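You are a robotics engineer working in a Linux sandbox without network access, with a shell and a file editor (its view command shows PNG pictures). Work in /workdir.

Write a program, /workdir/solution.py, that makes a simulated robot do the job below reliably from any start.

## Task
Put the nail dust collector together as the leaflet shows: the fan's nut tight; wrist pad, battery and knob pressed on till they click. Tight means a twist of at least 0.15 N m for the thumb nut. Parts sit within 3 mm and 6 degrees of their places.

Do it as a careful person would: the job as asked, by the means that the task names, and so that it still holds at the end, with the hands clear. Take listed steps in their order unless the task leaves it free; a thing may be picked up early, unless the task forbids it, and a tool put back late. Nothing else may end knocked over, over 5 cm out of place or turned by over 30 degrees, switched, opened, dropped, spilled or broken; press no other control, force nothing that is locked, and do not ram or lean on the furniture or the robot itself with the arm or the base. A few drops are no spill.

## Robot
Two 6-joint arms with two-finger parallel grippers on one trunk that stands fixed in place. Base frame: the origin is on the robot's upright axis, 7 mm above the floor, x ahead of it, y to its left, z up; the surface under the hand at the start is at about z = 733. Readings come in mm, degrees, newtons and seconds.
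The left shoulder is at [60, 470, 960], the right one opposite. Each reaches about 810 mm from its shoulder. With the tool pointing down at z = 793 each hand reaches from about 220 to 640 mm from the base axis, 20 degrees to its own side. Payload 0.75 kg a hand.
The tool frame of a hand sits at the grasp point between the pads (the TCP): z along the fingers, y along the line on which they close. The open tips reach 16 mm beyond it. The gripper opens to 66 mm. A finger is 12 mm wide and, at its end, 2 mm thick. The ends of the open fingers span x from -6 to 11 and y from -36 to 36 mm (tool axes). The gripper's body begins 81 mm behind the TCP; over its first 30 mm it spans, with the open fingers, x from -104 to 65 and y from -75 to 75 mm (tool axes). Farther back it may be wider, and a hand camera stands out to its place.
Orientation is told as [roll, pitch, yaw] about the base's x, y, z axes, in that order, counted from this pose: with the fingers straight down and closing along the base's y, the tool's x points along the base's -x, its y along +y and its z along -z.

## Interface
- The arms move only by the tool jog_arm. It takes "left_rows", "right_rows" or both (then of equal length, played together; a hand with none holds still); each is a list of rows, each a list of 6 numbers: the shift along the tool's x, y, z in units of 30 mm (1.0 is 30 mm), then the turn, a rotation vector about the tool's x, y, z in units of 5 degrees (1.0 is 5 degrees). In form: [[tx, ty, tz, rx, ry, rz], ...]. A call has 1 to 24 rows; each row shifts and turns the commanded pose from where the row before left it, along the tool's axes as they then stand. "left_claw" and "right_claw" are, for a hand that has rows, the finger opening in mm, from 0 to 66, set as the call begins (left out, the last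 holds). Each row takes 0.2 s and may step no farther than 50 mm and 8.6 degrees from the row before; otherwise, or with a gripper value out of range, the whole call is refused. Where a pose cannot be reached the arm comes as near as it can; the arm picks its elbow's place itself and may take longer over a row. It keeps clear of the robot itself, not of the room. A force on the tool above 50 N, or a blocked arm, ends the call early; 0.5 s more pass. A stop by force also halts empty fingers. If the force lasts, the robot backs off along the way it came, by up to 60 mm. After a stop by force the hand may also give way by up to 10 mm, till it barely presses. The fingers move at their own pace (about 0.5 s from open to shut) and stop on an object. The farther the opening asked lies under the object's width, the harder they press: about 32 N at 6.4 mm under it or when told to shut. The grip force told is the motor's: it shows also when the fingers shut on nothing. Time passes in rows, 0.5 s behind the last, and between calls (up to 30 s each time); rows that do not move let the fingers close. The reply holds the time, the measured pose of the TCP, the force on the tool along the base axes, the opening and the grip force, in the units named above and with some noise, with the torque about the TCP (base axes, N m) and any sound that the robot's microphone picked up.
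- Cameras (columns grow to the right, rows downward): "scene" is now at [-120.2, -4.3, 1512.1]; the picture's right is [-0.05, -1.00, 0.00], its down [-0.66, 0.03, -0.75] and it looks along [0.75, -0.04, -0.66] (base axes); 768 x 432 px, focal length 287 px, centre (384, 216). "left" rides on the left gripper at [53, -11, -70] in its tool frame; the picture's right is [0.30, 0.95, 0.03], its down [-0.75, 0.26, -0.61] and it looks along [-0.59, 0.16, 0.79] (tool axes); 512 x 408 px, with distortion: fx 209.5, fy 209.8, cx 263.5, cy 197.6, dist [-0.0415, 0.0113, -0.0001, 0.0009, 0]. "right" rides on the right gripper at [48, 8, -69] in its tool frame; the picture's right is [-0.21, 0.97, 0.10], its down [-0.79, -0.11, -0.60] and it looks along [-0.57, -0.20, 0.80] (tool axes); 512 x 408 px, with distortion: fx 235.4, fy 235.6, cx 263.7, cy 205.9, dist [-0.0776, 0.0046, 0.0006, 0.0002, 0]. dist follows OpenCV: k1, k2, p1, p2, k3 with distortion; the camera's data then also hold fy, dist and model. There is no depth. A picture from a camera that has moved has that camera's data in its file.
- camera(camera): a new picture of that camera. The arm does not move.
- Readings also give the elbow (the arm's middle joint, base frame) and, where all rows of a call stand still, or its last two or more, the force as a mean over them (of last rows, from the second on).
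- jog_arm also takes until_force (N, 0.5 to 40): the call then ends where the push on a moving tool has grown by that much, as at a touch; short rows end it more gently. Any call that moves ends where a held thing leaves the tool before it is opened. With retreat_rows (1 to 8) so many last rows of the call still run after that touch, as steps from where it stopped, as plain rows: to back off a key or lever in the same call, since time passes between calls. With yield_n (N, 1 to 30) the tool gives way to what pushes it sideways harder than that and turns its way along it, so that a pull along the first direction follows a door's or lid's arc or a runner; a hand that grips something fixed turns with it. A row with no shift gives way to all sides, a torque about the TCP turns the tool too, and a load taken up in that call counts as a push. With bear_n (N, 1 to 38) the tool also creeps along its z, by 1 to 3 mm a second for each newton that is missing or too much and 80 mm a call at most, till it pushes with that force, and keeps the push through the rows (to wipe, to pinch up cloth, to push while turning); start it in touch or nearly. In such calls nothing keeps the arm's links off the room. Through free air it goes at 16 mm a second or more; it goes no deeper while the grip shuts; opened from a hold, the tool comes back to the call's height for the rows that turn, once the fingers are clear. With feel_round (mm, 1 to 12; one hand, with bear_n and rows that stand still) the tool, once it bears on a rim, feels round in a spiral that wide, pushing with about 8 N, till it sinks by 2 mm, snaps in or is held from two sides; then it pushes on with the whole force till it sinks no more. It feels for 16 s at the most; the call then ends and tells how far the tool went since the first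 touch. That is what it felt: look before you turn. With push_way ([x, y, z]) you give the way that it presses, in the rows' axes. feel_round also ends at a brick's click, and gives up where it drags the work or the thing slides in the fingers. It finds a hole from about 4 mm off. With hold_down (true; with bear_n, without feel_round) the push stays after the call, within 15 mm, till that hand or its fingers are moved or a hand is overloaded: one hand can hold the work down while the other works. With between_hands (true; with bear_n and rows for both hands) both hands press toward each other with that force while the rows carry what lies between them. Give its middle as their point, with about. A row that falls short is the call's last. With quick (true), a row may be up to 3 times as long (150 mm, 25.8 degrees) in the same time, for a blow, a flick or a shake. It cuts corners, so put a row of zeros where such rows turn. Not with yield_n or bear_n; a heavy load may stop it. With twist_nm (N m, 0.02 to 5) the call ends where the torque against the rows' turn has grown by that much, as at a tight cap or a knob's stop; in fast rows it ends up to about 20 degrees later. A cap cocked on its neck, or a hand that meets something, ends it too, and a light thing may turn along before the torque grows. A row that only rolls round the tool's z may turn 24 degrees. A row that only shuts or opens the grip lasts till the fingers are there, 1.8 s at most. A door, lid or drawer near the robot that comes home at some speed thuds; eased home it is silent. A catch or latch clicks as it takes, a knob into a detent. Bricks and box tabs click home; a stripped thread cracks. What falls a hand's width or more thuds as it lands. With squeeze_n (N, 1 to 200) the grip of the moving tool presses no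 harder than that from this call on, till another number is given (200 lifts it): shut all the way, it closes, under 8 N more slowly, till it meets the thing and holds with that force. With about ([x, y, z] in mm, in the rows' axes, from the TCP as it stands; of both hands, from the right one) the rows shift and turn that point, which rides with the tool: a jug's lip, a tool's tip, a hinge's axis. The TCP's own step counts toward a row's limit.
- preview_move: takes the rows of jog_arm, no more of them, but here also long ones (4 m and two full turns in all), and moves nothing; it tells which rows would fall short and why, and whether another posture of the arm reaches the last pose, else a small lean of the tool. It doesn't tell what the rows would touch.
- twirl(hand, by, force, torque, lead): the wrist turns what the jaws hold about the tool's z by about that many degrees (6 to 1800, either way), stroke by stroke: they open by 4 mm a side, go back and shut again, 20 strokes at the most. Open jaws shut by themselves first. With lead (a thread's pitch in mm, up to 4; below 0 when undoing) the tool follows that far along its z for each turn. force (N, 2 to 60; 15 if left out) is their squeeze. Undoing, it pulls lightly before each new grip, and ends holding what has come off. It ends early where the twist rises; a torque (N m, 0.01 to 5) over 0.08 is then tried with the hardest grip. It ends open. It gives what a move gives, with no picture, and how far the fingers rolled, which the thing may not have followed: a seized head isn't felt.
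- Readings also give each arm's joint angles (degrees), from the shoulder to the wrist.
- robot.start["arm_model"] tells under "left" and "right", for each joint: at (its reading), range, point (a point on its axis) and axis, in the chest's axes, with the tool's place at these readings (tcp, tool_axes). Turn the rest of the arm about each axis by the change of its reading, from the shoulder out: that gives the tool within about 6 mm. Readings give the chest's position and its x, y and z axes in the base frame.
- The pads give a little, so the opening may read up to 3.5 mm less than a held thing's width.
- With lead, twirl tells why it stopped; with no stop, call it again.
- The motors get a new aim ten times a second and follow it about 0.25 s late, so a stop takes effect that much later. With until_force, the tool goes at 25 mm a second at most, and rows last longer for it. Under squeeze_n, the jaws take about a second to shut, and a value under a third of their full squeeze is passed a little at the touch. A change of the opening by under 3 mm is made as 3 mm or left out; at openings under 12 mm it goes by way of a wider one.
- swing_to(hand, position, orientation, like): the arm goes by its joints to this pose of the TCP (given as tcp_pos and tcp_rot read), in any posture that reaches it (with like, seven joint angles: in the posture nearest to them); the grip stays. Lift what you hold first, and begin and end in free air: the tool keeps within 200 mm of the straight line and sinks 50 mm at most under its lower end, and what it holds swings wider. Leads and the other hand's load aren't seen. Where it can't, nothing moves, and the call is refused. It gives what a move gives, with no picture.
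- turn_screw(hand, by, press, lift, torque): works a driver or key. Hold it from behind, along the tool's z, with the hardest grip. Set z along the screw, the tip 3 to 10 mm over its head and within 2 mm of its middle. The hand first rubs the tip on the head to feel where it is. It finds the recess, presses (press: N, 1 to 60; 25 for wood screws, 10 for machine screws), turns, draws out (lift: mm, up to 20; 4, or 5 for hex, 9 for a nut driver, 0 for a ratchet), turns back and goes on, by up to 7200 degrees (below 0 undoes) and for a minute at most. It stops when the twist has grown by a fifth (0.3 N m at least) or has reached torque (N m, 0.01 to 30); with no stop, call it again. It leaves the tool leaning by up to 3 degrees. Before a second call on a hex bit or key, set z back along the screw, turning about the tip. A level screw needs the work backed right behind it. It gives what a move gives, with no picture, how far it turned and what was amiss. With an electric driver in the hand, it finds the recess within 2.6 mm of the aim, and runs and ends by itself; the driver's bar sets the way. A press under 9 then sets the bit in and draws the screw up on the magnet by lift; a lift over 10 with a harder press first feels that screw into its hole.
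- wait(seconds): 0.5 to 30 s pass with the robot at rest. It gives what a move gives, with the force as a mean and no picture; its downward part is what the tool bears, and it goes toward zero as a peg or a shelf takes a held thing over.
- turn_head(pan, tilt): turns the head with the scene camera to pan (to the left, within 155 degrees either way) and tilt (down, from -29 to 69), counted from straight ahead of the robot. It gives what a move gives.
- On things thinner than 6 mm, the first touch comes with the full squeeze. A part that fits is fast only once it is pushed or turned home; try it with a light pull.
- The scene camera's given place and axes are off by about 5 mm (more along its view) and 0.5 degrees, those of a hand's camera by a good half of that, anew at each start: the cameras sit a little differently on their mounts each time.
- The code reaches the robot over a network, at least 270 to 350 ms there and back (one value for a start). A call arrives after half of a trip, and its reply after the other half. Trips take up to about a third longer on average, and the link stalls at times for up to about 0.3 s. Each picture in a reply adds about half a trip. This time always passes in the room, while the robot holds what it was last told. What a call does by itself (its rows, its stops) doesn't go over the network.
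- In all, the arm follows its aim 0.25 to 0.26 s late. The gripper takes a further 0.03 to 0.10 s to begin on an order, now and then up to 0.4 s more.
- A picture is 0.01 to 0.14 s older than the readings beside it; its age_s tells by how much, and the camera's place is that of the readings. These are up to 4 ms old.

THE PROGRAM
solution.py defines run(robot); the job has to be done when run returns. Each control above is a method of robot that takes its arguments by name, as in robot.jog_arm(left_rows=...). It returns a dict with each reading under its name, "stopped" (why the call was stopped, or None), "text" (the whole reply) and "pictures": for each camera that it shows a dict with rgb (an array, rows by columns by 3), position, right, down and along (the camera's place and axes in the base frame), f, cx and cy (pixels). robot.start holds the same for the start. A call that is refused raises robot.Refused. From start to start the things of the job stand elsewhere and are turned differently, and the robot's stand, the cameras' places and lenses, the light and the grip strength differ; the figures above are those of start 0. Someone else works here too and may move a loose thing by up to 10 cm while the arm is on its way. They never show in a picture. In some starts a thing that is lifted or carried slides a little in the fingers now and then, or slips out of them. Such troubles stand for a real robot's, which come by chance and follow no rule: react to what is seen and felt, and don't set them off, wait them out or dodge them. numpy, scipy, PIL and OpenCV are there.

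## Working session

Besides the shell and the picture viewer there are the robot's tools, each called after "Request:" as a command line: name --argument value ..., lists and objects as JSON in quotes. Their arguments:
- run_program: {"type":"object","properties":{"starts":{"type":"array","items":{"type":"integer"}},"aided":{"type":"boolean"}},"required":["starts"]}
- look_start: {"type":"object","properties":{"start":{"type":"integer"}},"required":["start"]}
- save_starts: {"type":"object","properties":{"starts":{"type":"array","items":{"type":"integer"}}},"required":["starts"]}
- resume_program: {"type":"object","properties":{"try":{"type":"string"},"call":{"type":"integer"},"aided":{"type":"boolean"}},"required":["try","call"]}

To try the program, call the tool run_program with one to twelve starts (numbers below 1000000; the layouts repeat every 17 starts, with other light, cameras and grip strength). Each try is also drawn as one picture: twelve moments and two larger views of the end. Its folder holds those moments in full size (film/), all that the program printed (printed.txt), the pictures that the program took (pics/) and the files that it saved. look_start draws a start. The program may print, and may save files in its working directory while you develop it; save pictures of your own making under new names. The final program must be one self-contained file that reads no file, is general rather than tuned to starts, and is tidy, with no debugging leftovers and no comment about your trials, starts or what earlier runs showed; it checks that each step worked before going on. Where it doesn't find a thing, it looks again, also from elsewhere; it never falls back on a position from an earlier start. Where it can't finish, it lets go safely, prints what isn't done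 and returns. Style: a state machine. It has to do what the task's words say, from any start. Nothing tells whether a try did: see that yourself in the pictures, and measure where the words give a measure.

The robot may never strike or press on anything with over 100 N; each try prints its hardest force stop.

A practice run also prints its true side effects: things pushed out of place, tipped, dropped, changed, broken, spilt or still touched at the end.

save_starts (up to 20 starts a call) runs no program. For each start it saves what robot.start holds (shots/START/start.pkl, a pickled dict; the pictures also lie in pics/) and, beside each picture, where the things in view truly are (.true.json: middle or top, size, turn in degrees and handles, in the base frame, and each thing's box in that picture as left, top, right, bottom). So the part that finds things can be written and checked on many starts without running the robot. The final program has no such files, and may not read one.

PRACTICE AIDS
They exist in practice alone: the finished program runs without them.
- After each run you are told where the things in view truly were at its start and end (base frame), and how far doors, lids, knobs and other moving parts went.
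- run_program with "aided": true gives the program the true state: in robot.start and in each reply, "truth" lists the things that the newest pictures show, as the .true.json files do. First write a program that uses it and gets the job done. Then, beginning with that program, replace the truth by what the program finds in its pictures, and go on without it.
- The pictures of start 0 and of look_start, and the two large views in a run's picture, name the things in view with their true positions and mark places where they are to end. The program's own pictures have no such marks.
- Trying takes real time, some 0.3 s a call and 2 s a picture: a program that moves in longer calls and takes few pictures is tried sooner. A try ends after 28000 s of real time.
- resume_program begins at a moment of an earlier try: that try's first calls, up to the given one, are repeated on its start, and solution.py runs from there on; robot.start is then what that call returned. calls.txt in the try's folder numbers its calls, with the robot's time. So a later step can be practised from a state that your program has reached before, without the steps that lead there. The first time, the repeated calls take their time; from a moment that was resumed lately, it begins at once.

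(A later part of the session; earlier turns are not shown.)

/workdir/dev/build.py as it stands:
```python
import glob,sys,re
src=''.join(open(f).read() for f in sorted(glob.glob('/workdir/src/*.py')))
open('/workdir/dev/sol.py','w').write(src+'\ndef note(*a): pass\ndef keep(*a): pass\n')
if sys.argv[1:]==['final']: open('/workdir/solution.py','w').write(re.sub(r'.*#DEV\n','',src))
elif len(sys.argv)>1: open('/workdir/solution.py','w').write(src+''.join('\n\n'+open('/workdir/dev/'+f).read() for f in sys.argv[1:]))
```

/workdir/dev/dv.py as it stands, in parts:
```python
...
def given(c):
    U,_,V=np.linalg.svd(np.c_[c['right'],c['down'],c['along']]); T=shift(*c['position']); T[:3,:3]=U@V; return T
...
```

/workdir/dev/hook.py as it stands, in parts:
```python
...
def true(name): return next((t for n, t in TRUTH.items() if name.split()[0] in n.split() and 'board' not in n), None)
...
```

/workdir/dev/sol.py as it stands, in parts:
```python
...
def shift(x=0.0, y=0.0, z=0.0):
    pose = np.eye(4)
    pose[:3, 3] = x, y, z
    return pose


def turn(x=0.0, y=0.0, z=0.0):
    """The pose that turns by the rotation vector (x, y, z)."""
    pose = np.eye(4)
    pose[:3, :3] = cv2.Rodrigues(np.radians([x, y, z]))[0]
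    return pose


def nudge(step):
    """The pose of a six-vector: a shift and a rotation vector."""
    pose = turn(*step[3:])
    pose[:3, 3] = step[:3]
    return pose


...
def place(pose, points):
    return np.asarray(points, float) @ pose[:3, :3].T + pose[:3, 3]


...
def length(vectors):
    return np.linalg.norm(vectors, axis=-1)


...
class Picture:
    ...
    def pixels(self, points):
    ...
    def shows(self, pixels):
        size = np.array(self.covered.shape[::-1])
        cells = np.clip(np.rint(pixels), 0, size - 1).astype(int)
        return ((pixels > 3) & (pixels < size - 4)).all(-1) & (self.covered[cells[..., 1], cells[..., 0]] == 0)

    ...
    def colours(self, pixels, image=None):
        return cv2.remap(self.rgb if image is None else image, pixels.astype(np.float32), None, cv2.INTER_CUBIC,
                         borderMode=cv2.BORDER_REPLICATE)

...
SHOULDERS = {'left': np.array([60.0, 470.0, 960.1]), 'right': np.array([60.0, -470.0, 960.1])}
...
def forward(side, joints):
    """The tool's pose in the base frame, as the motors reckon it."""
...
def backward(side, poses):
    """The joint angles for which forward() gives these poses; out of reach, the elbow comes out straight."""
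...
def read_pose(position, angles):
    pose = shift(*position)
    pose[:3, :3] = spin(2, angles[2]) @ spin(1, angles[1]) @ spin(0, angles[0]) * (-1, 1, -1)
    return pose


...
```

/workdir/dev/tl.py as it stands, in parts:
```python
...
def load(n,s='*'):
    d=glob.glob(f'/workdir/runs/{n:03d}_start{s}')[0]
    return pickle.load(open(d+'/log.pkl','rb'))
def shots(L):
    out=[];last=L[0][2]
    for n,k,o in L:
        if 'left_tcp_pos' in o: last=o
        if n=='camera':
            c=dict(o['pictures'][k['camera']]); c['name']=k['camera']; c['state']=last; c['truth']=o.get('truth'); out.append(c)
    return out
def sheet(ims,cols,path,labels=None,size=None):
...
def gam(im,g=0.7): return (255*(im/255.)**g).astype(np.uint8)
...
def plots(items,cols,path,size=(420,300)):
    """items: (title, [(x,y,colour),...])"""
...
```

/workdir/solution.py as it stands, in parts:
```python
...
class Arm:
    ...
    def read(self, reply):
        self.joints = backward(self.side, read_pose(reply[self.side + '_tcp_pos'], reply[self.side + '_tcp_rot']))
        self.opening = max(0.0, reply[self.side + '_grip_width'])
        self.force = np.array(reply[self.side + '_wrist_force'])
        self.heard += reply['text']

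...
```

```bash
cd /workdir; ls runs; cat dev/n.sh; cat dev/tl.py; cat dev/dv.py; cat dev/ed.py
```

```text
002_start0
003_start7
004_start10
004_start13
004_start3
005_start0
006_start0
007_start0
008_start0
009_start21
009_start22
009_start26
009_start29
009_start33
009_start35
010_start3
#!/bin/bash
# n.sh run start from to [pattern]
awk -v a=${3:-0} -v b=${4:-99999} '$1+0>=a && $1+0<=b' /workdir/runs/$(printf %03d $1)_start$2/notes.txt | grep -E "${5:-.}" | sed -E 's/\[ +/[/g; s/ +/ /g; s/array//g; s/np.float64//g; s/\. /. /g' | cut -c1-${W:-190}
import pickle,numpy as np,cv2,glob
def load(n,s='*'):
    d=glob.glob(f'/workdir/runs/{n:03d}_start{s}')[0]
    return pickle.load(open(d+'/log.pkl','rb'))
def shots(L):
    out=[];last=L[0][2]
    for n,k,o in L:
        if 'left_tcp_pos' in o: last=o
        if n=='camera':
            c=dict(o['pictures'][k['camera']]); c['name']=k['camera']; c['state']=last; c['truth']=o.get('truth'); out.append(c)
    return out
def sheet(ims,cols,path,labels=None,size=None):
    if size is None: size=ims[0].shape[1::-1]
    w,h=size; rows=(len(ims)+cols-1)//cols
    W=np.zeros((rows*h,cols*w,3),np.uint8)
    for i,im in enumerate(ims):
        t=cv2.resize(im,(w,h),interpolation=cv2.INTER_AREA if im.shape[1]>w else cv2.INTER_CUBIC)
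        if t.ndim==2: t=cv2.cvtColor(t,cv2.COLOR_GRAY2RGB)
        t=np.ascontiguousarray(t)
        cv2.putText(t,str(labels[i] if labels is not None else i),(4,16),cv2.FONT_HERSHEY_SIMPLEX,0.5,(255,0,0),1)
        W[i//cols*h:i//cols*h+h,i%cols*w:i%cols*w+w]=t
    cv2.imwrite('/workdir/pics/'+path,W[:,:,::-1])
def gam(im,g=0.7): return (255*(im/255.)**g).astype(np.uint8)
def zoom(im,x0,y0,w,h,z=4,grid=20):
    t=cv2.resize(np.ascontiguousarray(im[y0:y0+h,x0:x0+w]),None,fx=z,fy=z,interpolation=cv2.INTER_CUBIC)
    if grid:
        for x in range(-(-x0//grid)*grid,x0+w,grid):
            X=int((x-x0+.5)*z); cv2.line(t,(X,0),(X,8),(255,0,0),1); cv2.putText(t,str(x),(X-10,20),0,0.35,(255,0,0),1)
            for y in range(-(-y0//grid)*grid,y0+h,grid): cv2.circle(t,(X,int((y-y0+.5)*z)),1,(255,0,0),-1)
        for y in range(-(-y0//grid)*grid,y0+h,grid):
            Y=int((y-y0+.5)*z); cv2.putText(t,str(y),(0,Y+4),0,0.35,(255,0,0),1)
    return t
def plots(items,cols,path,size=(420,300)):
    """items: (title, [(x,y,colour),...])"""
    ims=[]
    for title,series in items:
        w,h=size; im=np.full((h,w,3),255,np.uint8)
        X=np.concatenate([s[0] for s in series]); Y=np.concatenate([s[1] for s in series]); x0,x1,y0,y1=X.min(),X.max()+1e-9,Y.min(),Y.max()+1e-9
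        f=lambda x,y:(int(40+(x-x0)/(x1-x0)*(w-50)),int(h-22-(y-y0)/(y1-y0)*(h-45)))
        for t in np.linspace(0,1,5):
            x,y=x0+t*(x1-x0),y0+t*(y1-y0); cv2.line(im,f(x,y0),f(x,y1),(225,)*3); cv2.line(im,f(x0,y),f(x1,y),(225,)*3)
            cv2.putText(im,f'{x:.3g}',(f(x,y0)[0]-18,h-6),0,.36,(0,0,0)); cv2.putText(im,f'{y:.2f}',(0,f(x0,y)[1]+4),0,.36,(0,0,0))
        for x,y,c in series:
            for a,b in zip(x,y): cv2.circle(im,f(a,b),2,c,-1)
        ims.append(im)
    sheet(ims,cols,path,[i[0] for i in items])
from sol import *
from tl import *
np.set_printoptions(precision=2,suppress=True,linewidth=170)
def given(c):
    U,_,V=np.linalg.svd(np.c_[c['right'],c['down'],c['along']]); T=shift(*c['position']); T[:3,:3]=U@V; return T
def draw(pic,items,z=2,screens=(),g=.65,reach=2):
    im=cv2.resize(gam(np.clip(pic.rgb,0,255),g),None,fx=z,fy=z,interpolation=cv2.INTER_CUBIC)
    cs,_=cv2.findContours(cv2.resize(pic.covered,None,fx=z,fy=z,interpolation=0),cv2.RETR_LIST,1); cv2.drawContours(im,cs,-1,(0,120,255),1)
    for sh,T in items:
        P,_,off,cl=pic.edges(sh,T,reach,screens)
        for a,o,c in zip(pic.pixels(P),off,cl): cv2.circle(im,tuple((((a+.5)*z-.5)*16).astype(int)),20,(0,230,0) if c>.1 and abs(o)<.8 else (255,0,0),-1,cv2.LINE_AA,4)
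    return im
def crop(im,pic,P,z,w):
    u=(pic.pixels(np.array(P,float))*z).astype(int); im=cv2.copyMakeBorder(im,w,w,w,w,0); u=np.clip(u,0,np.array(im.shape[1::-1])-2*w)
    return im[u[1]:u[1]+2*w,u[0]:u[0]+2*w]
def geofit(build,g,free,views,reaches=(5,4,3,3,2,2,2),sig=2.,pose_sig=(.4,.4,.4,.5,.5,3)):
    """views: list of [picture,pose,screens]; fits geometry g and a small pose change per view"""
    g=dict(g); g0=dict(g); n=len(free); P0=[v[1] for v in views]
    for reach in reaches:
        sh=build(**g); ds=[build(**{**g,k:g[k]+.01}) for k in free]; N=n+6*len(views); H=np.zeros((N,N)); b=np.zeros(N); st=[]
        for i,(pic,T,scr) in enumerate(views):
            P,S,off,cl=pic.edges(sh,T,reach,scr); I=list(range(n))+list(range(n+6*i,n+6*i+6))
            W=1/np.square(pose_sig); H[I[n:],I[n:]]+=W; b[I[n:]]-=W*between(P0[i],T)
            if len(P)<5: continue
            cols=[]
            for d in ds:
                Q=d.seen_from(T,pic.eye)[0]; D=Q[None]-P[:,None]; j=length(D).argmin(1); D=D[np.arange(len(P)),j]; D[length(D)>.1]=0; cols.append((D*S).sum(1)/.01)
            J=np.c_[np.array(cols).T,S@T[:3,:3],np.radians(np.cross(P-T[:3,3],S))@T[:3,:3]]; w=cl/(1+(off/(.35*reach))**2)**2
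            H[np.ix_(I,I)]+=J.T@(J*w[:,None]); b[I]+=J.T@(w*off); st.append(np.mean((abs(off)<.8)&(cl>.1)))
        for j,k in enumerate(free): H[j,j]+=1/sig**2; b[j]-=(g[k]-g0[k])/sig**2
        x=np.linalg.solve(H,b)
        for j,k in enumerate(free): g[k]+=x[j]
        for i,v in enumerate(views): v[1]=v[1]@nudge(x[n+6*i:n+6*i+6])
    print(np.array(st),', '.join(f'{k}={v:.1f}' for k,v in g.items())); return g
import re
def sub(f,a,b,n=1):
    p='/workdir/src/'+f; s=open(p).read(); assert s.count(a)==n,(f,a[:60],s.count(a)); open(p,'w').write(s.replace(a,b))
def redef(f,new):
    """replaces the def/class of the same name and indent"""
    p='/workdir/src/'+f; s=open(p).read(); new=new.strip('\n'); ind,kind,name=re.match(r'( *)(def|class) (\w+)',new).groups()
    m=re.findall(rf'^{ind}{kind} {name}\b.*\n(?:(?:\n)*{ind} +.*\n)*',s,re.M); assert len(m)==1,(name,len(m)); open(p,'w').write(s.replace(m[0],new+'\n'))
def drop(f,name,ind=''):
    p='/workdir/src/'+f; s=open(p).read(); m=re.findall(rf'^{ind}(?:def|class) {name}\b.*\n(?:(?:\n)*{ind} +.*\n)*\n*',s,re.M); assert len(m)==1,(name,len(m)); open(p,'w').write(s.replace(m[0],''))
```

```bash
cd /workdir && dev/n.sh 010 3 | cut -c1-230
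```

```text
awk: fatal: cannot open file `/workdir/runs/008_start3/notes.txt' for reading: No such file or directory
```

View /workdir/start0/pics/000_scene.png

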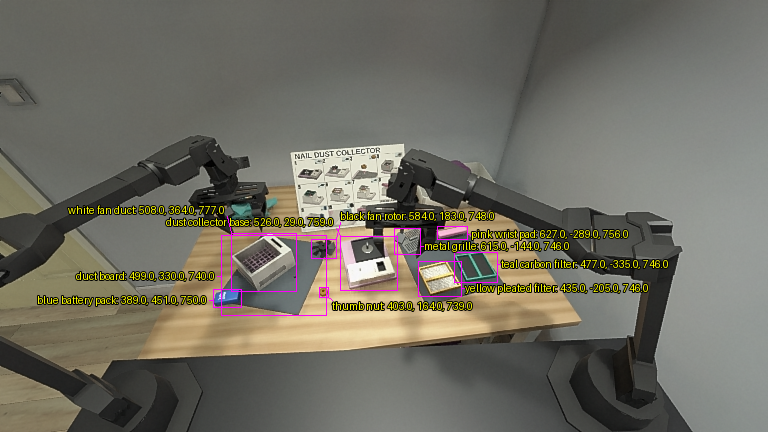

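```bash
cd /workdir && W=260 dev/n.sh 10 3 30 999; ls runs/010_start3; tail -30 runs/010_start3/calls.txt | cut -c1-200
```

```text
31 recognise base 0.84 0.84 228 [447.8 -117.2 -0.2 -0.1 0. 3.5] moved 23.40
31 calibrated 744.05 202.50 {'name': 'dust collector base', 'centre': [443.0, -115.0, 770.0], 'size': [202.0, 153.0, 52.0], 'yaw': 3.0, 'tilt': 0, 'foot_top_z': [744.0, 796.0]}
31 == choose base left
34 == find rotor left
36 recognise rotor 0.80 0.80 161 [476.6 111.5 4.5 -0.1 0.1 42.6] moved 3.49
38 track rotor 0.78 318 new 0.75 157 [0.1 0.1 1.4 0.1 -0.2 0.2] [-0.2 -0.3 -0.3 0. -0. 0. ]
38 == prepare rotor left
38 plan 3.19 left tilt 30.00 lean 0 at [-3.2 1.9 30.1]
38 == pick rotor left
42 settle 2 [0.8 1.3 -2.1]
43 track rotor 0.76 465 new 0.71 147 [-0.1 -0. -0.3 -0. 0.1 -0. ] [0.2 0.1 -0.2 0.1 -0. 0.1]
43 miss [0. 1.1 -22.9 -0.5 -0. 0. ]
45 settle 2 [-0.6 -0. -1.3]
46 track rotor 0.71 429 new 0.67 126 [-0. -0.1 -0.1 0.1 -0.1 0. ] [0.2 -0.1 -0.2 0. -0. 0. ]
46 miss [1.2 0.3 0.8 -0.1 0. 0.2]
49 hold 0.71 112 [0.6 -0.8 0.1 -1.3 1.5 -2.7] w 30.40
49 {'name': 'black fan rotor', 'centre': [467.0, 115.0, 782.0], 'size': [85.0, 86.0, 19.0], 'yaw': 38.0, 'tilt': 2, 'foot_top_z': [771.0, 793.0]}
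49 == align rotor left
51 hold 0.71 112 [-0.2 -0.2 0.2 -0.4 0. -0.5] w 30.40
51 track base 0.91 116 new 0.91 116 [0.2 -0.3 0.6 0.1 0.1 0.1] [-0. 0. 0. 0. 0. 0.]
51 == insert rotor left
53 settle 1 [3.7 0.7 -2.9]
54 hold 0.66 113 [-0.1 0. -0. 0.1 0.6 0.1] w 30.40
54 track base 0.80 241 new 0.79 141 [-0.3 0.1 -0. 0. 0.1 -0. ] [-0.2 0.2 -0.1 0. -0. 0. ]
61 settle 7 [0.3 0.3 0.3]
61 hover [0.1 0.3 36. 0.2 0. -29.8] ('TRUE', ([-38.6, 11.3, 68. ]), -31.0, 1)
62 down [-1.1 0.4 31.6 0.3 0.2 -29.8] [-2.3 3. 0.5] ('TRUE', ([-39.6, 11.4, 63.8]), -31.0, 1)
63 down [-1.1 -1.1 31.4 -0. 0.1 -29.8] [0.9 0.3 1.5] ('TRUE', ([-39.7, 10.3, 63.8]), -31.0, 1)
64 down [-0.3 -1.8 30.7 -0.1 -0.2 -29.8] [0.2 2. 4.1] ('TRUE', ([-38.7, 9.2, 62.8]), -31.0, 1)
65 down [0.5 -1.6 30.2 -0.1 -0.3 -29.8] [-2.3 4.8 6.8] ('TRUE', ([-38.7, 9.2, 62.8]), -31.0, 1)
67 sink [1. -3.1 29.7 -0.4 -0.5 -29.9] [-3.6 5.9 9.5] ('TRUE', ([-37.5, 9.8, 61.8]), -32.0, 3)
67 == let_go rotor left
70 == check rotor left
72 track base 0.78 106 new 0.78 106 [0.4 -0.9 -0.4 -0.2 0.1 0.1] [0. -0. -0. -0.1 0. 0. ]
72 check 0.73 152 [0.3 -0.1 -0.4 0. -0.3 1.8] ('TRUE', ([-38.4, 12. , 31.9]), -29.0, 0)
72 == choose rotor left
75 == find nut left
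77 recognise nut 0.76 0.76 74 [319.2 85.1 2.5 -0.4 -0.7 -0. ] moved 4.39
79 track nut 0.70 149 new 0.80 74 [-0.3 0.8 3.3 1.4 -0.9 0.1] [0. 0.2 -0.2 0. 0. -0. ]
79 == prepare nut left
79 plan 6.12 right tilt 0.00 lean -14 at [2.6 -1.5 18.7]
79 == pick nut left
83 settle 1 [1.1 -1.1 -1.9]
84 track nut 0.82 76 new 0.82 76 [1.6 0.7 0.5 -0.9 0.6 -0. ] [-0. -0. 0. -0. 0. -0.]
84 miss [-0.4 -3.2 -23.1 -1.1 -0.1 -0.1]
87 settle 3 [0.3 -0.4 3. ]
88 track nut 0.79 150 new 0.84 75 [-0.8 -0.3 0.7 -0.7 1.1 -0. ] [-0.1 -0.1 -0.1 0. -0. -0. ]
88 miss [-0.8 0.6 -2.2 -1.1 -0.4 -0.1]
91 settle 3 [-1.4 0.2 1.4]
92 track nut 0.56 223 new 0.15 74 [-0. -0. -0. -0.3 0.4 -0. ] [0.1 0.1 -0.1 -0. 0. 0. ]
93 == find nut right
95 recognise nut 0.75 0.75 77 [322.3 79.4 5.4 1.5 1. 0.1] moved 7.47
97 track nut 0.77 144 new 0.78 74 [0.2 0.6 1.1 0.9 -1.6 -0.2] [-0. 0.1 0. -0. -0. -0. ]
97 == prepare nut right
97 plan 3.83 right tilt 0.00 lean -7 at [2.6 -1.5 18.7]
97 == pick nut right
100 settle 2 [-0.9 0.5 -1. ]
101 track nut 0.82 221 new 0.88 74 [-0. -0.3 0.6 -0.9 -0.3 -0.1] [0.1 -0.1 -0.2 -0. -0. -0. ]
101 miss [0.6 -0.5 -23.4 -0.7 0.6 0.2]
104 settle 3 [0.3 0.4 0.2]
105 track nut 0.79 224 new 0.80 75 [-0.1 -0. -0.1 -0.8 -0.1 -0.1] [-0.1 -0.1 -0.2 -0. 0. -0. ]
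105 miss [-0.2 0.4 -0.1 -0.8 0.4 -0.2]
108 hold 0.81 48 [1.4 0.7 1.9 4.5 -1.6 -0.2] w 24.50
108 {'name': 'thumb nut', 'centre': [318.0, 67.0, 774.0], 'size': [26.0, 26.0, 12.0], 'yaw': -87.0, 'tilt': 7, 'foot_top_z': [765.0, 782.0]}
108 == align nut right
109 SETBACK stopped in row 11 (right hand): the held thing left the tool; the commanded pose is now the measured one
109 == recover nut right
109 cpu 19.64
calls.txt
film
film.png
log.pkl
notes.txt
pics
printed.txt
solution.py
80 191.7 s jog_arm
81 197.5 s jog_arm
82 198.6 s jog_arm
83 200.8 s jog_arm
84 201.1 s camera
85 203.5 s jog_arm
86 205.9 s jog_arm
87 208.4 s jog_arm
88 208.7 s camera
89 211.4 s jog_arm
90 213.8 s jog_arm
91 216.2 s jog_arm
92 216.5 s camera
93 218.5 s jog_arm
94 220.9 s jog_arm
95 221.3 s camera
96 223.8 s jog_arm
97 224.1 s camera
98 227.0 s jog_arm
99 229.2 s jog_arm
100 231.7 s jog_arm
101 232.0 s camera
102 234.4 s jog_arm
103 236.9 s jog_arm
104 239.3 s jog_arm
105 239.6 s camera
106 241.8 s jog_arm
107 244.8 s jog_arm
108 245.1 s camera
109 249.0 s jog_arm
```

```bash
cd /workdir/dev && cat > q1.py <<'E'
from dv import *
L=load(10,3)
for i in (106,107,109): print(i,L[i][2]['text'][:900].replace('\n',' | ')); print()
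print(np.array(L[109][1]['right_rows']))
sheet([gam(L[i][2]['pictures']['right']['rgb']) for i in (88,92,105,108)],2,'a.png')
E
python q1.py
```

```text
106 time: 241.8 | left_tcp_pos: [301.7, 448.2, 1044.0] | left_tcp_rot: [-0.2, 1.1, 0.0] | left_wrist_force: [4.9, -0.6, 0.5] | left_mean force: [3.82, -0.74, 1.02] | left_moment: [-0.02, -0.04, 0.03] | left_grip_width: 66.1 | left_finger_force: 0.0 | left_joint angles: [4.9, -21.2, 0.0, 114.5, 0.3, 87.8, 4.9] | left_elbow: [6.9, 475.1, 1261.0] | right_tcp_pos: [325.2, 66.6, 770.1] | right_tcp_rot: [6.3, 0.8, -29.4] | right_wrist_force: [-3.9, -7.9, 2.5] | right_mean force: [-4.28, -7.38, 2.07] | right_moment: [0.12, -0.02, -0.02] | right_grip_width: 25.9 | right_finger_force: 32.7 | right_joint angles: [63.5, 60.2, 0.0, 47.0, 0.6, 66.4, 92.7] | right_elbow: [189.1, -210.0, 1057.0] | right joints allow a turn about the tool's z of: [80.0, -260.0] | chest position: [-0.1, -0.2, 960.0] | chest axes: [[1.0, 0.0, 0.0], [0.0, 1.0, 0.0], [0.0, 0.0, 1.0]] | head pan, tilt: [-0.1, 48.0]

107 time: 244.8 | left_tcp_pos: [301.7, 448.2, 1044.0] | left_tcp_rot: [-0.2, 1.1, 0.0] | left_wrist_force: [2.9, -0.9, 1.3] | left_moment: [0.0, -0.1, 0.03] | left_grip_width: 66.1 | left_finger_force: 0.1 | left_joint angles: [4.9, -21.2, 0.0, 114.5, 0.3, 87.8, 4.9] | left_elbow: [6.9, 475.1, 1261.0] | right_tcp_pos: [321.6, 58.3, 786.0] | right_tcp_rot: [3.3, 0.6, -29.4] | right_wrist_force: [0.8, -0.2, -3.4] | right_moment: [0.13, -0.06, 0.01] | right_grip_width: 24.5 | right_finger_force: 33.4 | right_joint angles: [63.5, 59.2, 0.0, 45.7, 0.5, 71.8, 92.7] | right_elbow: [189.1, -212.0, 1063.1] | right joints allow a turn about the tool's z of: [80.0, -260.0] | chest position: [-0.1, -0.2, 960.0] | chest axes: [[1.0, 0.0, 0.0], [0.0, 1.0, 0.0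], [0.0, 0.0, 1.0]] | head pan, tilt: [-0.1, 48.0]

109 time: 249.0 | left_tcp_pos: [301.7, 448.2, 1044.0] | left_tcp_rot: [-0.2, 1.1, 0.0] | left_wrist_force: [-1.1, 0.2, -0.6] | left_moment: [-0.01, -0.11, -0.01] | left_grip_width: 66.1 | left_finger_force: 0.0 | left_joint angles: [4.9, -21.2, 0.0, 114.5, 0.3, 87.8, 4.9] | left_elbow: [6.9, 475.1, 1261.0] | right_tcp_pos: [461.1, -62.2, 841.1] | right_tcp_rot: [-1.0, -1.1, -59.2] | right_wrist_force: [-4.7, -4.3, -0.3] | right_moment: [0.12, -0.13, 0.02] | right_grip_width: 0.0 | right_finger_force: 25.4 | right_joint angles: [45.7, 54.7, 0.0, 43.7, -0.7, 82.8, 105.0] | right_elbow: [255.0, -270.1, 1085.0] | right joints allow a turn about the tool's z of: [70.0, -280.0] | chest position: [-0.1, -0.2, 960.0] | chest axes: [[1.0, 0.0, 0.0], [0.0, 1.0, 0.0], [0.0, 0.0, 1.0]] | head pan, tilt: [-0.1, 48.0] | stopped in row 11 (right hand): the held thing left the tool; the commanded pose is now the measured one

[[ 0.    0.    0.    0.    0.    0.  ]
 [-0.61 -0.03 -0.16  0.1  -0.07  0.58]
 [-0.61 -0.02 -0.16  0.1  -0.07  0.58]
 [-0.61 -0.01 -0.16  0.1  -0.07  0.58]
 [-0.61 -0.   -0.16  0.1  -0.07  0.58]
 [-0.61  0.01 -0.16  0.1  -0.06  0.58]
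 [-0.61  0.02 -0.16  0.1  -0.06  0.58]
 [-0.61  0.03 -0.16  0.1  -0.06  0.58]
 [-0.7   0.04 -0.18  0.11 -0.07  0.68]
 [-0.7   0.05 -0.18  0.11 -0.07  0.68]
 [-0.7   0.06 -0.18  0.11 -0.07  0.68]
 [-0.69  0.08 -0.18  0.11 -0.07  0.68]
 [-0.69  0.09 -0.17  0.11 -0.07  0.68]
 [-0.69  0.1  -0.17  0.11 -0.07  0.69]
 [ 0.   -0.    0.    0.    0.    0.  ]
 [ 0.    0.    0.    0.    0.    0.  ]]
```

View /workdir/pics/a.png

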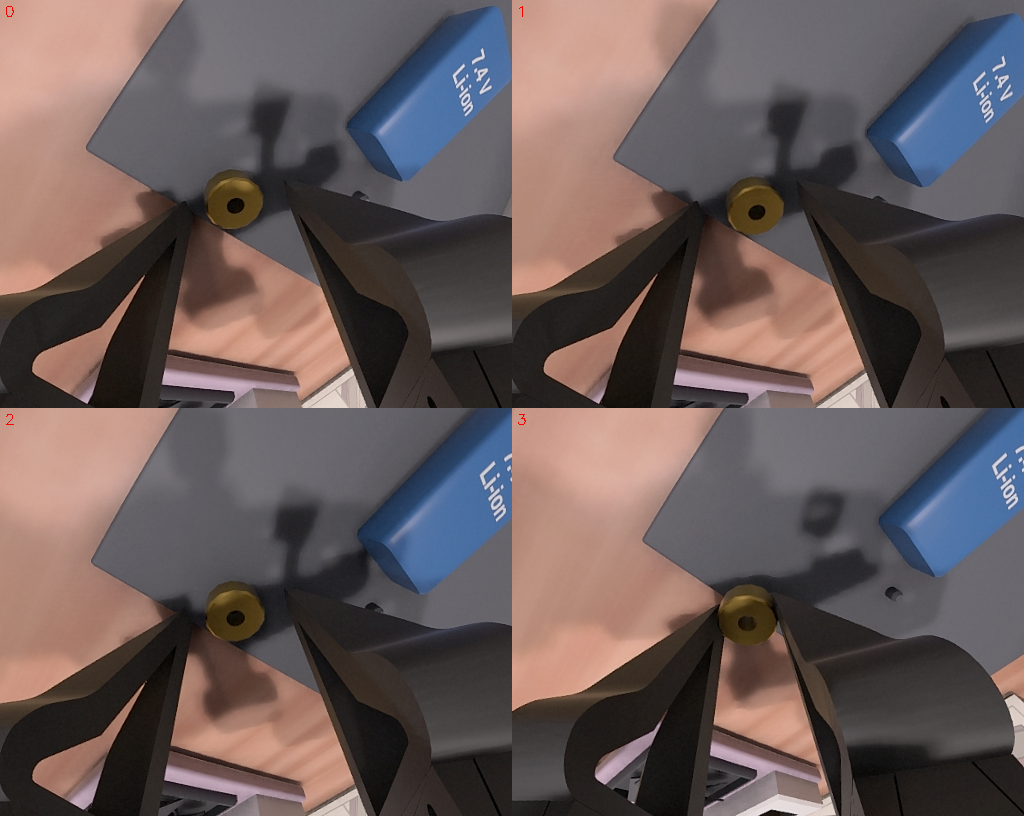

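```bash
cd /workdir && ls shots | tr '\n' ' '; python - <<'E'
import json,glob
for s in range(17):
    f=glob.glob(f'shots/{s}/pics/*scene.true.json')
    if not f: print(s,glob.glob(f'shots/{s}/*/*')); continue
    T=json.load(open(f[0])); T=T if isinstance(T,list) else T.get('things',T)
    print(s,'; '.join(f"{t['name']} {t.get('centre')} {t['size']} y{t.get('yaw')}".replace('.0','') for t in T if any(k in t['name'] for k in('board','tub','towel'))))
print([t['name'] for t in T])
E
```

```text
0 1 10 11 12 13 14 15 16 17 18 19 2 3 4 5 6 7 8 9 0 duct board [499, 330, 740] [273, 288, 14] y-103
1 duct board [458, 260, 743] [274, 288, 14] y-91
2 duct board [473, 203, 743] [278, 293, 15] y-86; filter board [467, -404, 745] [278, 293, 19] y-90
3 duct board [392, 202, 751] [267, 281, 14] y-86; filter board [462, -363, 753] [267, 281, 18] y-81
4 filter board [483, 336, 749] [272, 286, 18] y-72
5 duct board [463, 176, 744] [266, 280, 14] y-98; filter board [428, -450, 746] [266, 280, 18] y-95
6 duct board [477, 174, 752] [264, 278, 14] y-91; filter board [436, -409, 753] [264, 278, 18] y-100
7 duct board [465, 215, 753] [265, 279, 14] y-89; filter board [485, -379, 755] [265, 279, 18] y-76
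8 duct board [505, 177, 738] [270, 284, 14] y-91
9 filter board [413, -204, 750] [277, 292, 18] y-86; duct board [375, 386, 748] [277, 292, 15] y-90
10 duct board [517, 214, 746] [271, 285, 14] y-88
11 duct board [513, 237, 746] [269, 283, 14] y-102; filter board [530, -370, 748] [269, 283, 18] y-97
12 duct board [551, 233, 751] [274, 289, 14] y-90; filter board [523, -363, 753] [274, 289, 18] y-83
13 duct board [408, 269, 749] [281, 296, 15] y-86; filter board [453, -291, 751] [281, 296, 19] y-88
14 duct board [460, 204, 750] [272, 286, 14] y-85; filter board [424, -396, 752] [272, 286, 18] y-88
15 duct board [430, 214, 743] [267, 281, 14] y-90; filter board [437, -390, 745] [267, 281, 18] y-83
16 filter board [418, -397, 748] [267, 281, 18] y-90; duct board [479, 168, 746] [267, 281, 14] y-96
['dust collector base', 'black fan rotor', 'white fan duct', 'teal carbon filter', 'yellow pleated filter', 'metal grille', 'thumb nut', 'pink wrist pad', 'blue battery pack', 'black speed knob', 'filter board', 'duct board']
```

```bash
cd /workdir/dev && cat sv1.py; cat > q2.py <<'E'
from dv import *
ims=[]
for s in (21,22,26,29,33,35):
    L=load(9,s); c=[o for n,k,o in L if n=='camera'][-1]['pictures']['scene']['rgb']; ims.append(gam(c[90:300,170:600],.8))
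sheet(ims,2,'a.png',(21,22,26,29,33,35),(774,378))
E
python q2.py
```

```text
from dv import *
import sys,time
ims=[]
for n,s in eval(sys.argv[1]):
    L=load(n,s); S=[x for x in shots(L) if x['name']=='scene'][0]; c=Calibration(L[0][2]); b=Bench(); t0=time.time(); p=Picture(S,c.to_work(shot_pose(S))); b.survey(p); out=[]
    for k,T in b.poses.items():
        t=[t for t in S['truth'] or () if k.split()[0] in t['name'].split() and 'board' not in t['name']]
        if t: P=place(T,SHAPES[k].cloud()); out.append('%s %d'%(k[:4],length((P.min(0)+P.max(0))[:2]/2-t[0]['centre'][:2])))
    print(s,out,'%.1f'%(time.time()-t0))
    ims.append(draw(p,b.others(),1,g=1)[:300,100:668]); m=(np.stack([b.wood*200+b.table*55,b.table*55,b.slate*200+b.table*55],-1)[::-1,::-1]).astype(np.uint8); ims.append(m)
sheet(ims,4,'a.png',None,(400,210))Traceback (most recent call last):
  File "/workdir/dev/q2.py", line 4, in <module>
    L=load(9,s); c=[o for n,k,o in L if n=='camera'][-1]['pictures']['scene']['rgb']; ims.append(gam(c[90:300,170:600],.8))
  File "/workdir/dev/tl.py", line 4, in load
    return pickle.load(open(d+'/log.pkl','rb'))
                       ~~~~^^^^^^^^^^^^^^^^^^^
FileNotFoundError: [Errno 2] No such file or directory: '/workdir/runs/009_start21/log.pkl'
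```

```bash
cd /workdir/dev && ls ../runs/009_start21 ../runs/009_start21/pics; cat t_survey.py; python build.py t_survey.py hook.py && python -c "import ast;ast.parse(open('/workdir/solution.py').read())"
```

```text
../runs/009_start21:
film
film.png
pics
printed.txt
solution.py

../runs/009_start21/pics:
000_left.json
000_left.png
000_right.json
000_right.png
000_scene.json
000_scene.png
def run(robot):
    c = Calibration(robot.start); arms = [Arm(robot, s, c) for s in SHOULDERS]
    for a in arms: a.swing(a.home)
    robot.turn_head(pan=0, tilt=48); robot.camera(camera='scene')
```

```bash
cd /workdir/dev && cat > q2.py <<'E'
from dv import *
ims=[];lab=[]
for n,s in ((3,7),(4,3),(4,10),(4,13)):
    L=load(n,s); S=shots(L); tr={}
    for x in L:
        for t in x[2].get('truth') or (): tr.setdefault(t['name'],t)
    for b in ('duct board','filter board'):
        if b not in tr: continue
        t=tr[b]; T=shift(*t['centre'][:2],t['foot_top_z'][0]+5.5)@turn(z=t['yaw'])
        g=np.stack(np.meshgrid(np.arange(-170,170,.85),np.arange(170,-170,-.85),[0]),-1)[:,:,0]; P=place(T,g)
        best=None
        for c in S:
            if c['name']=='scene': continue
            p=Picture(c,given(c)); u=p.pixels(P); m=(p.shows(u)&((u[...,1]<215)|((abs(u[...,0]-256)<70)&(u[...,1]<330)))).mean()
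            if best is None or m>best[0]: best=(m,p,u)
        ims.append(gam(np.clip(best[1].colours(best[2]),0,255),.7)); lab.append(f'{s} {b}')
sheet(ims,4,'a.png',lab)
E
python q2.py
```

```text
(no output)
```

View /workdir/pics/a.png

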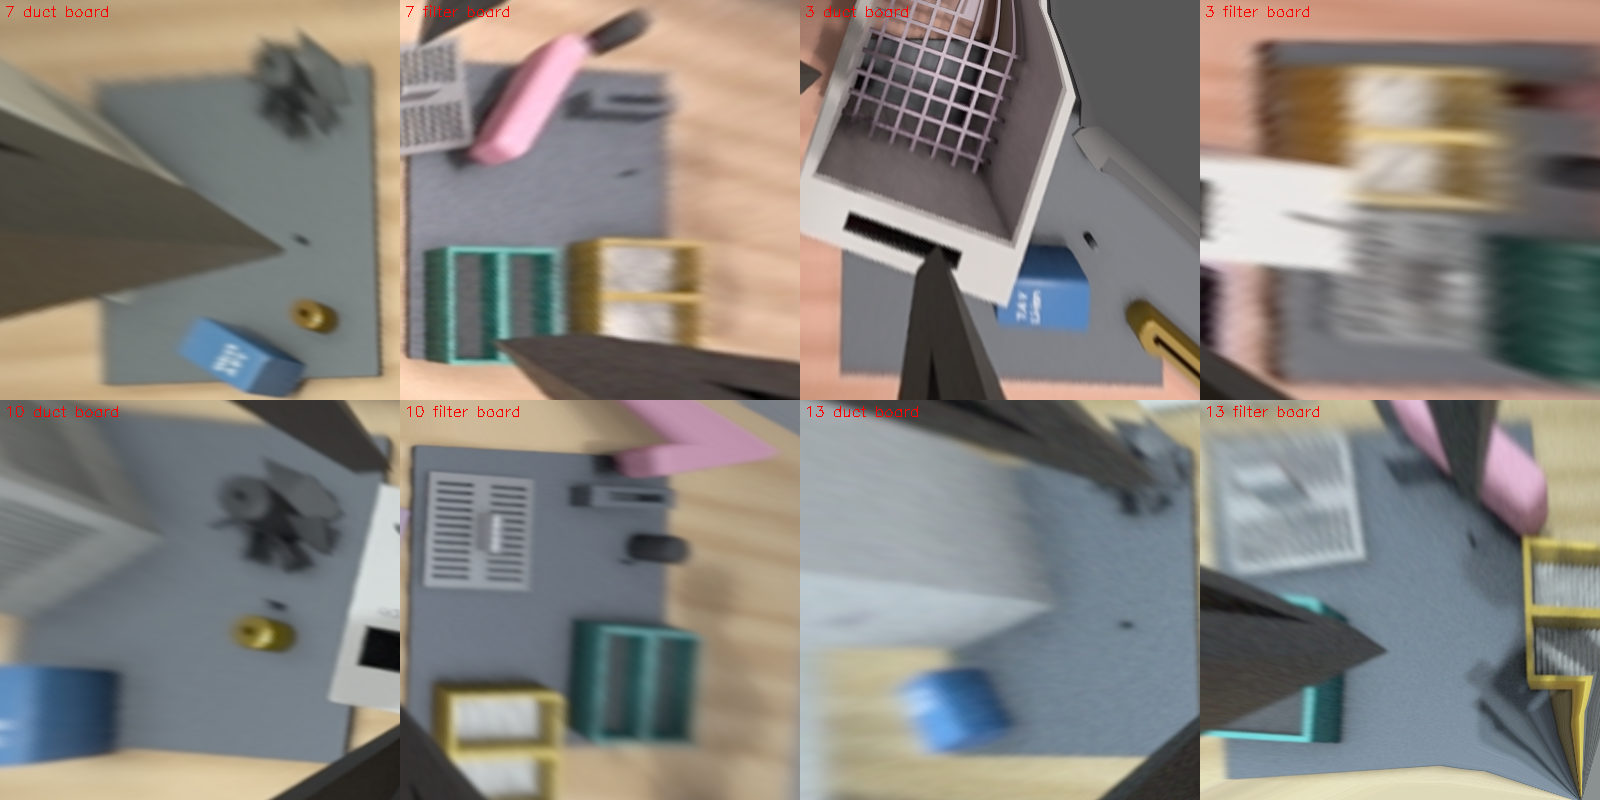

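```bash
cd /workdir/dev && cat > fr1.py <<'E'
from dv import *
import sys
def aims(L):
    """yields (call, side, aim track, measured joints before, after)"""
    cmd={s:None for s in SHOULDERS}; prev={}
    for i,(n,k,o) in enumerate(L):
        if 'left_tcp_pos' not in o: continue
        q={s:backward(s,read_pose(o[s+'_tcp_pos'],o[s+'_tcp_rot'])) for s in SHOULDERS}
        if n=='swing_to': cmd[k['hand']]=read_pose(k['position'],k['orientation'])
        elif n=='jog_arm':
            for s in SHOULDERS:
                if s+'_rows' in k:
                    if o['stopped'] or cmd[s] is None or 'reach' in o['text'] or set(k)&{'bear_n','about','yield_n','until_force'}: cmd[s]=None; continue
                    tr=[backward(s,cmd[s])]
                    for r in k[s+'_rows']: cmd[s]=cmd[s]@nudge(np.array(r)*(30,30,30,5,5,5)); tr.append(backward(s,cmd[s]))
                    yield i,s,np.array(tr),prev[s],q[s]
        elif n=='twirl': cmd[k['hand']]=None
        prev=q
if __name__=='__main__':
    R=[]
    for n,s in eval(sys.argv[1]):
        for i,side,tr,q0,q in aims(load(n,s)):
            d=np.zeros(6)
            for j in range(6):
                x=tr[-1,j]-tr[::-1,j]; far=np.flatnonzero(abs(x)>(3 if j==1 else .7))
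                if len(far) and (x[:far[0]]*np.sign(x[far[0]])).min()>-.05: d[j]=np.sign(x[far[0]])
            R.append((q-tr[-1],d,length((forward(side,q)[:3,3]-SHOULDERS[side])[:2])))
    E,D,r=map(np.array,zip(*R))
    plots([(f'j{j}',[(r[(D[:,j]==s)&(abs(E[:,j])<4)],E[(D[:,j]==s)&(abs(E[:,j])<4),j],c) for s,c in((1,(255,0,0)),(-1,(0,0,255)))]) for j in range(6)],3,'a.png')
E
python fr1.py "[(10,3),(4,3),(4,10),(4,13),(3,7),(5,0),(6,0)]"
```

```text
Traceback (most recent call last):
  File "/workdir/dev/fr1.py", line 22, in <module>
    for i,side,tr,q0,q in aims(load(n,s)):
                               ~~~~^^^^^
  File "/workdir/dev/tl.py", line 4, in load
    return pickle.load(open(d+'/log.pkl','rb'))
                       ~~~~^^^^^^^^^^^^^^^^^^^
FileNotFoundError: [Errno 2] No such file or directory: '/workdir/runs/006_start0/log.pkl'
```

```bash
cd /workdir/dev && ls ../runs/*/log.pkl; python fr1.py "[(10,3),(4,3),(4,10),(4,13),(3,7),(5,0),(7,0),(8,0)]"
```

```text
../runs/002_start0/log.pkl
../runs/003_start7/log.pkl
../runs/004_start10/log.pkl
../runs/004_start13/log.pkl
../runs/004_start3/log.pkl
../runs/005_start0/log.pkl
../runs/007_start0/log.pkl
../runs/008_start0/log.pkl
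../runs/010_start3/log.pkl
```

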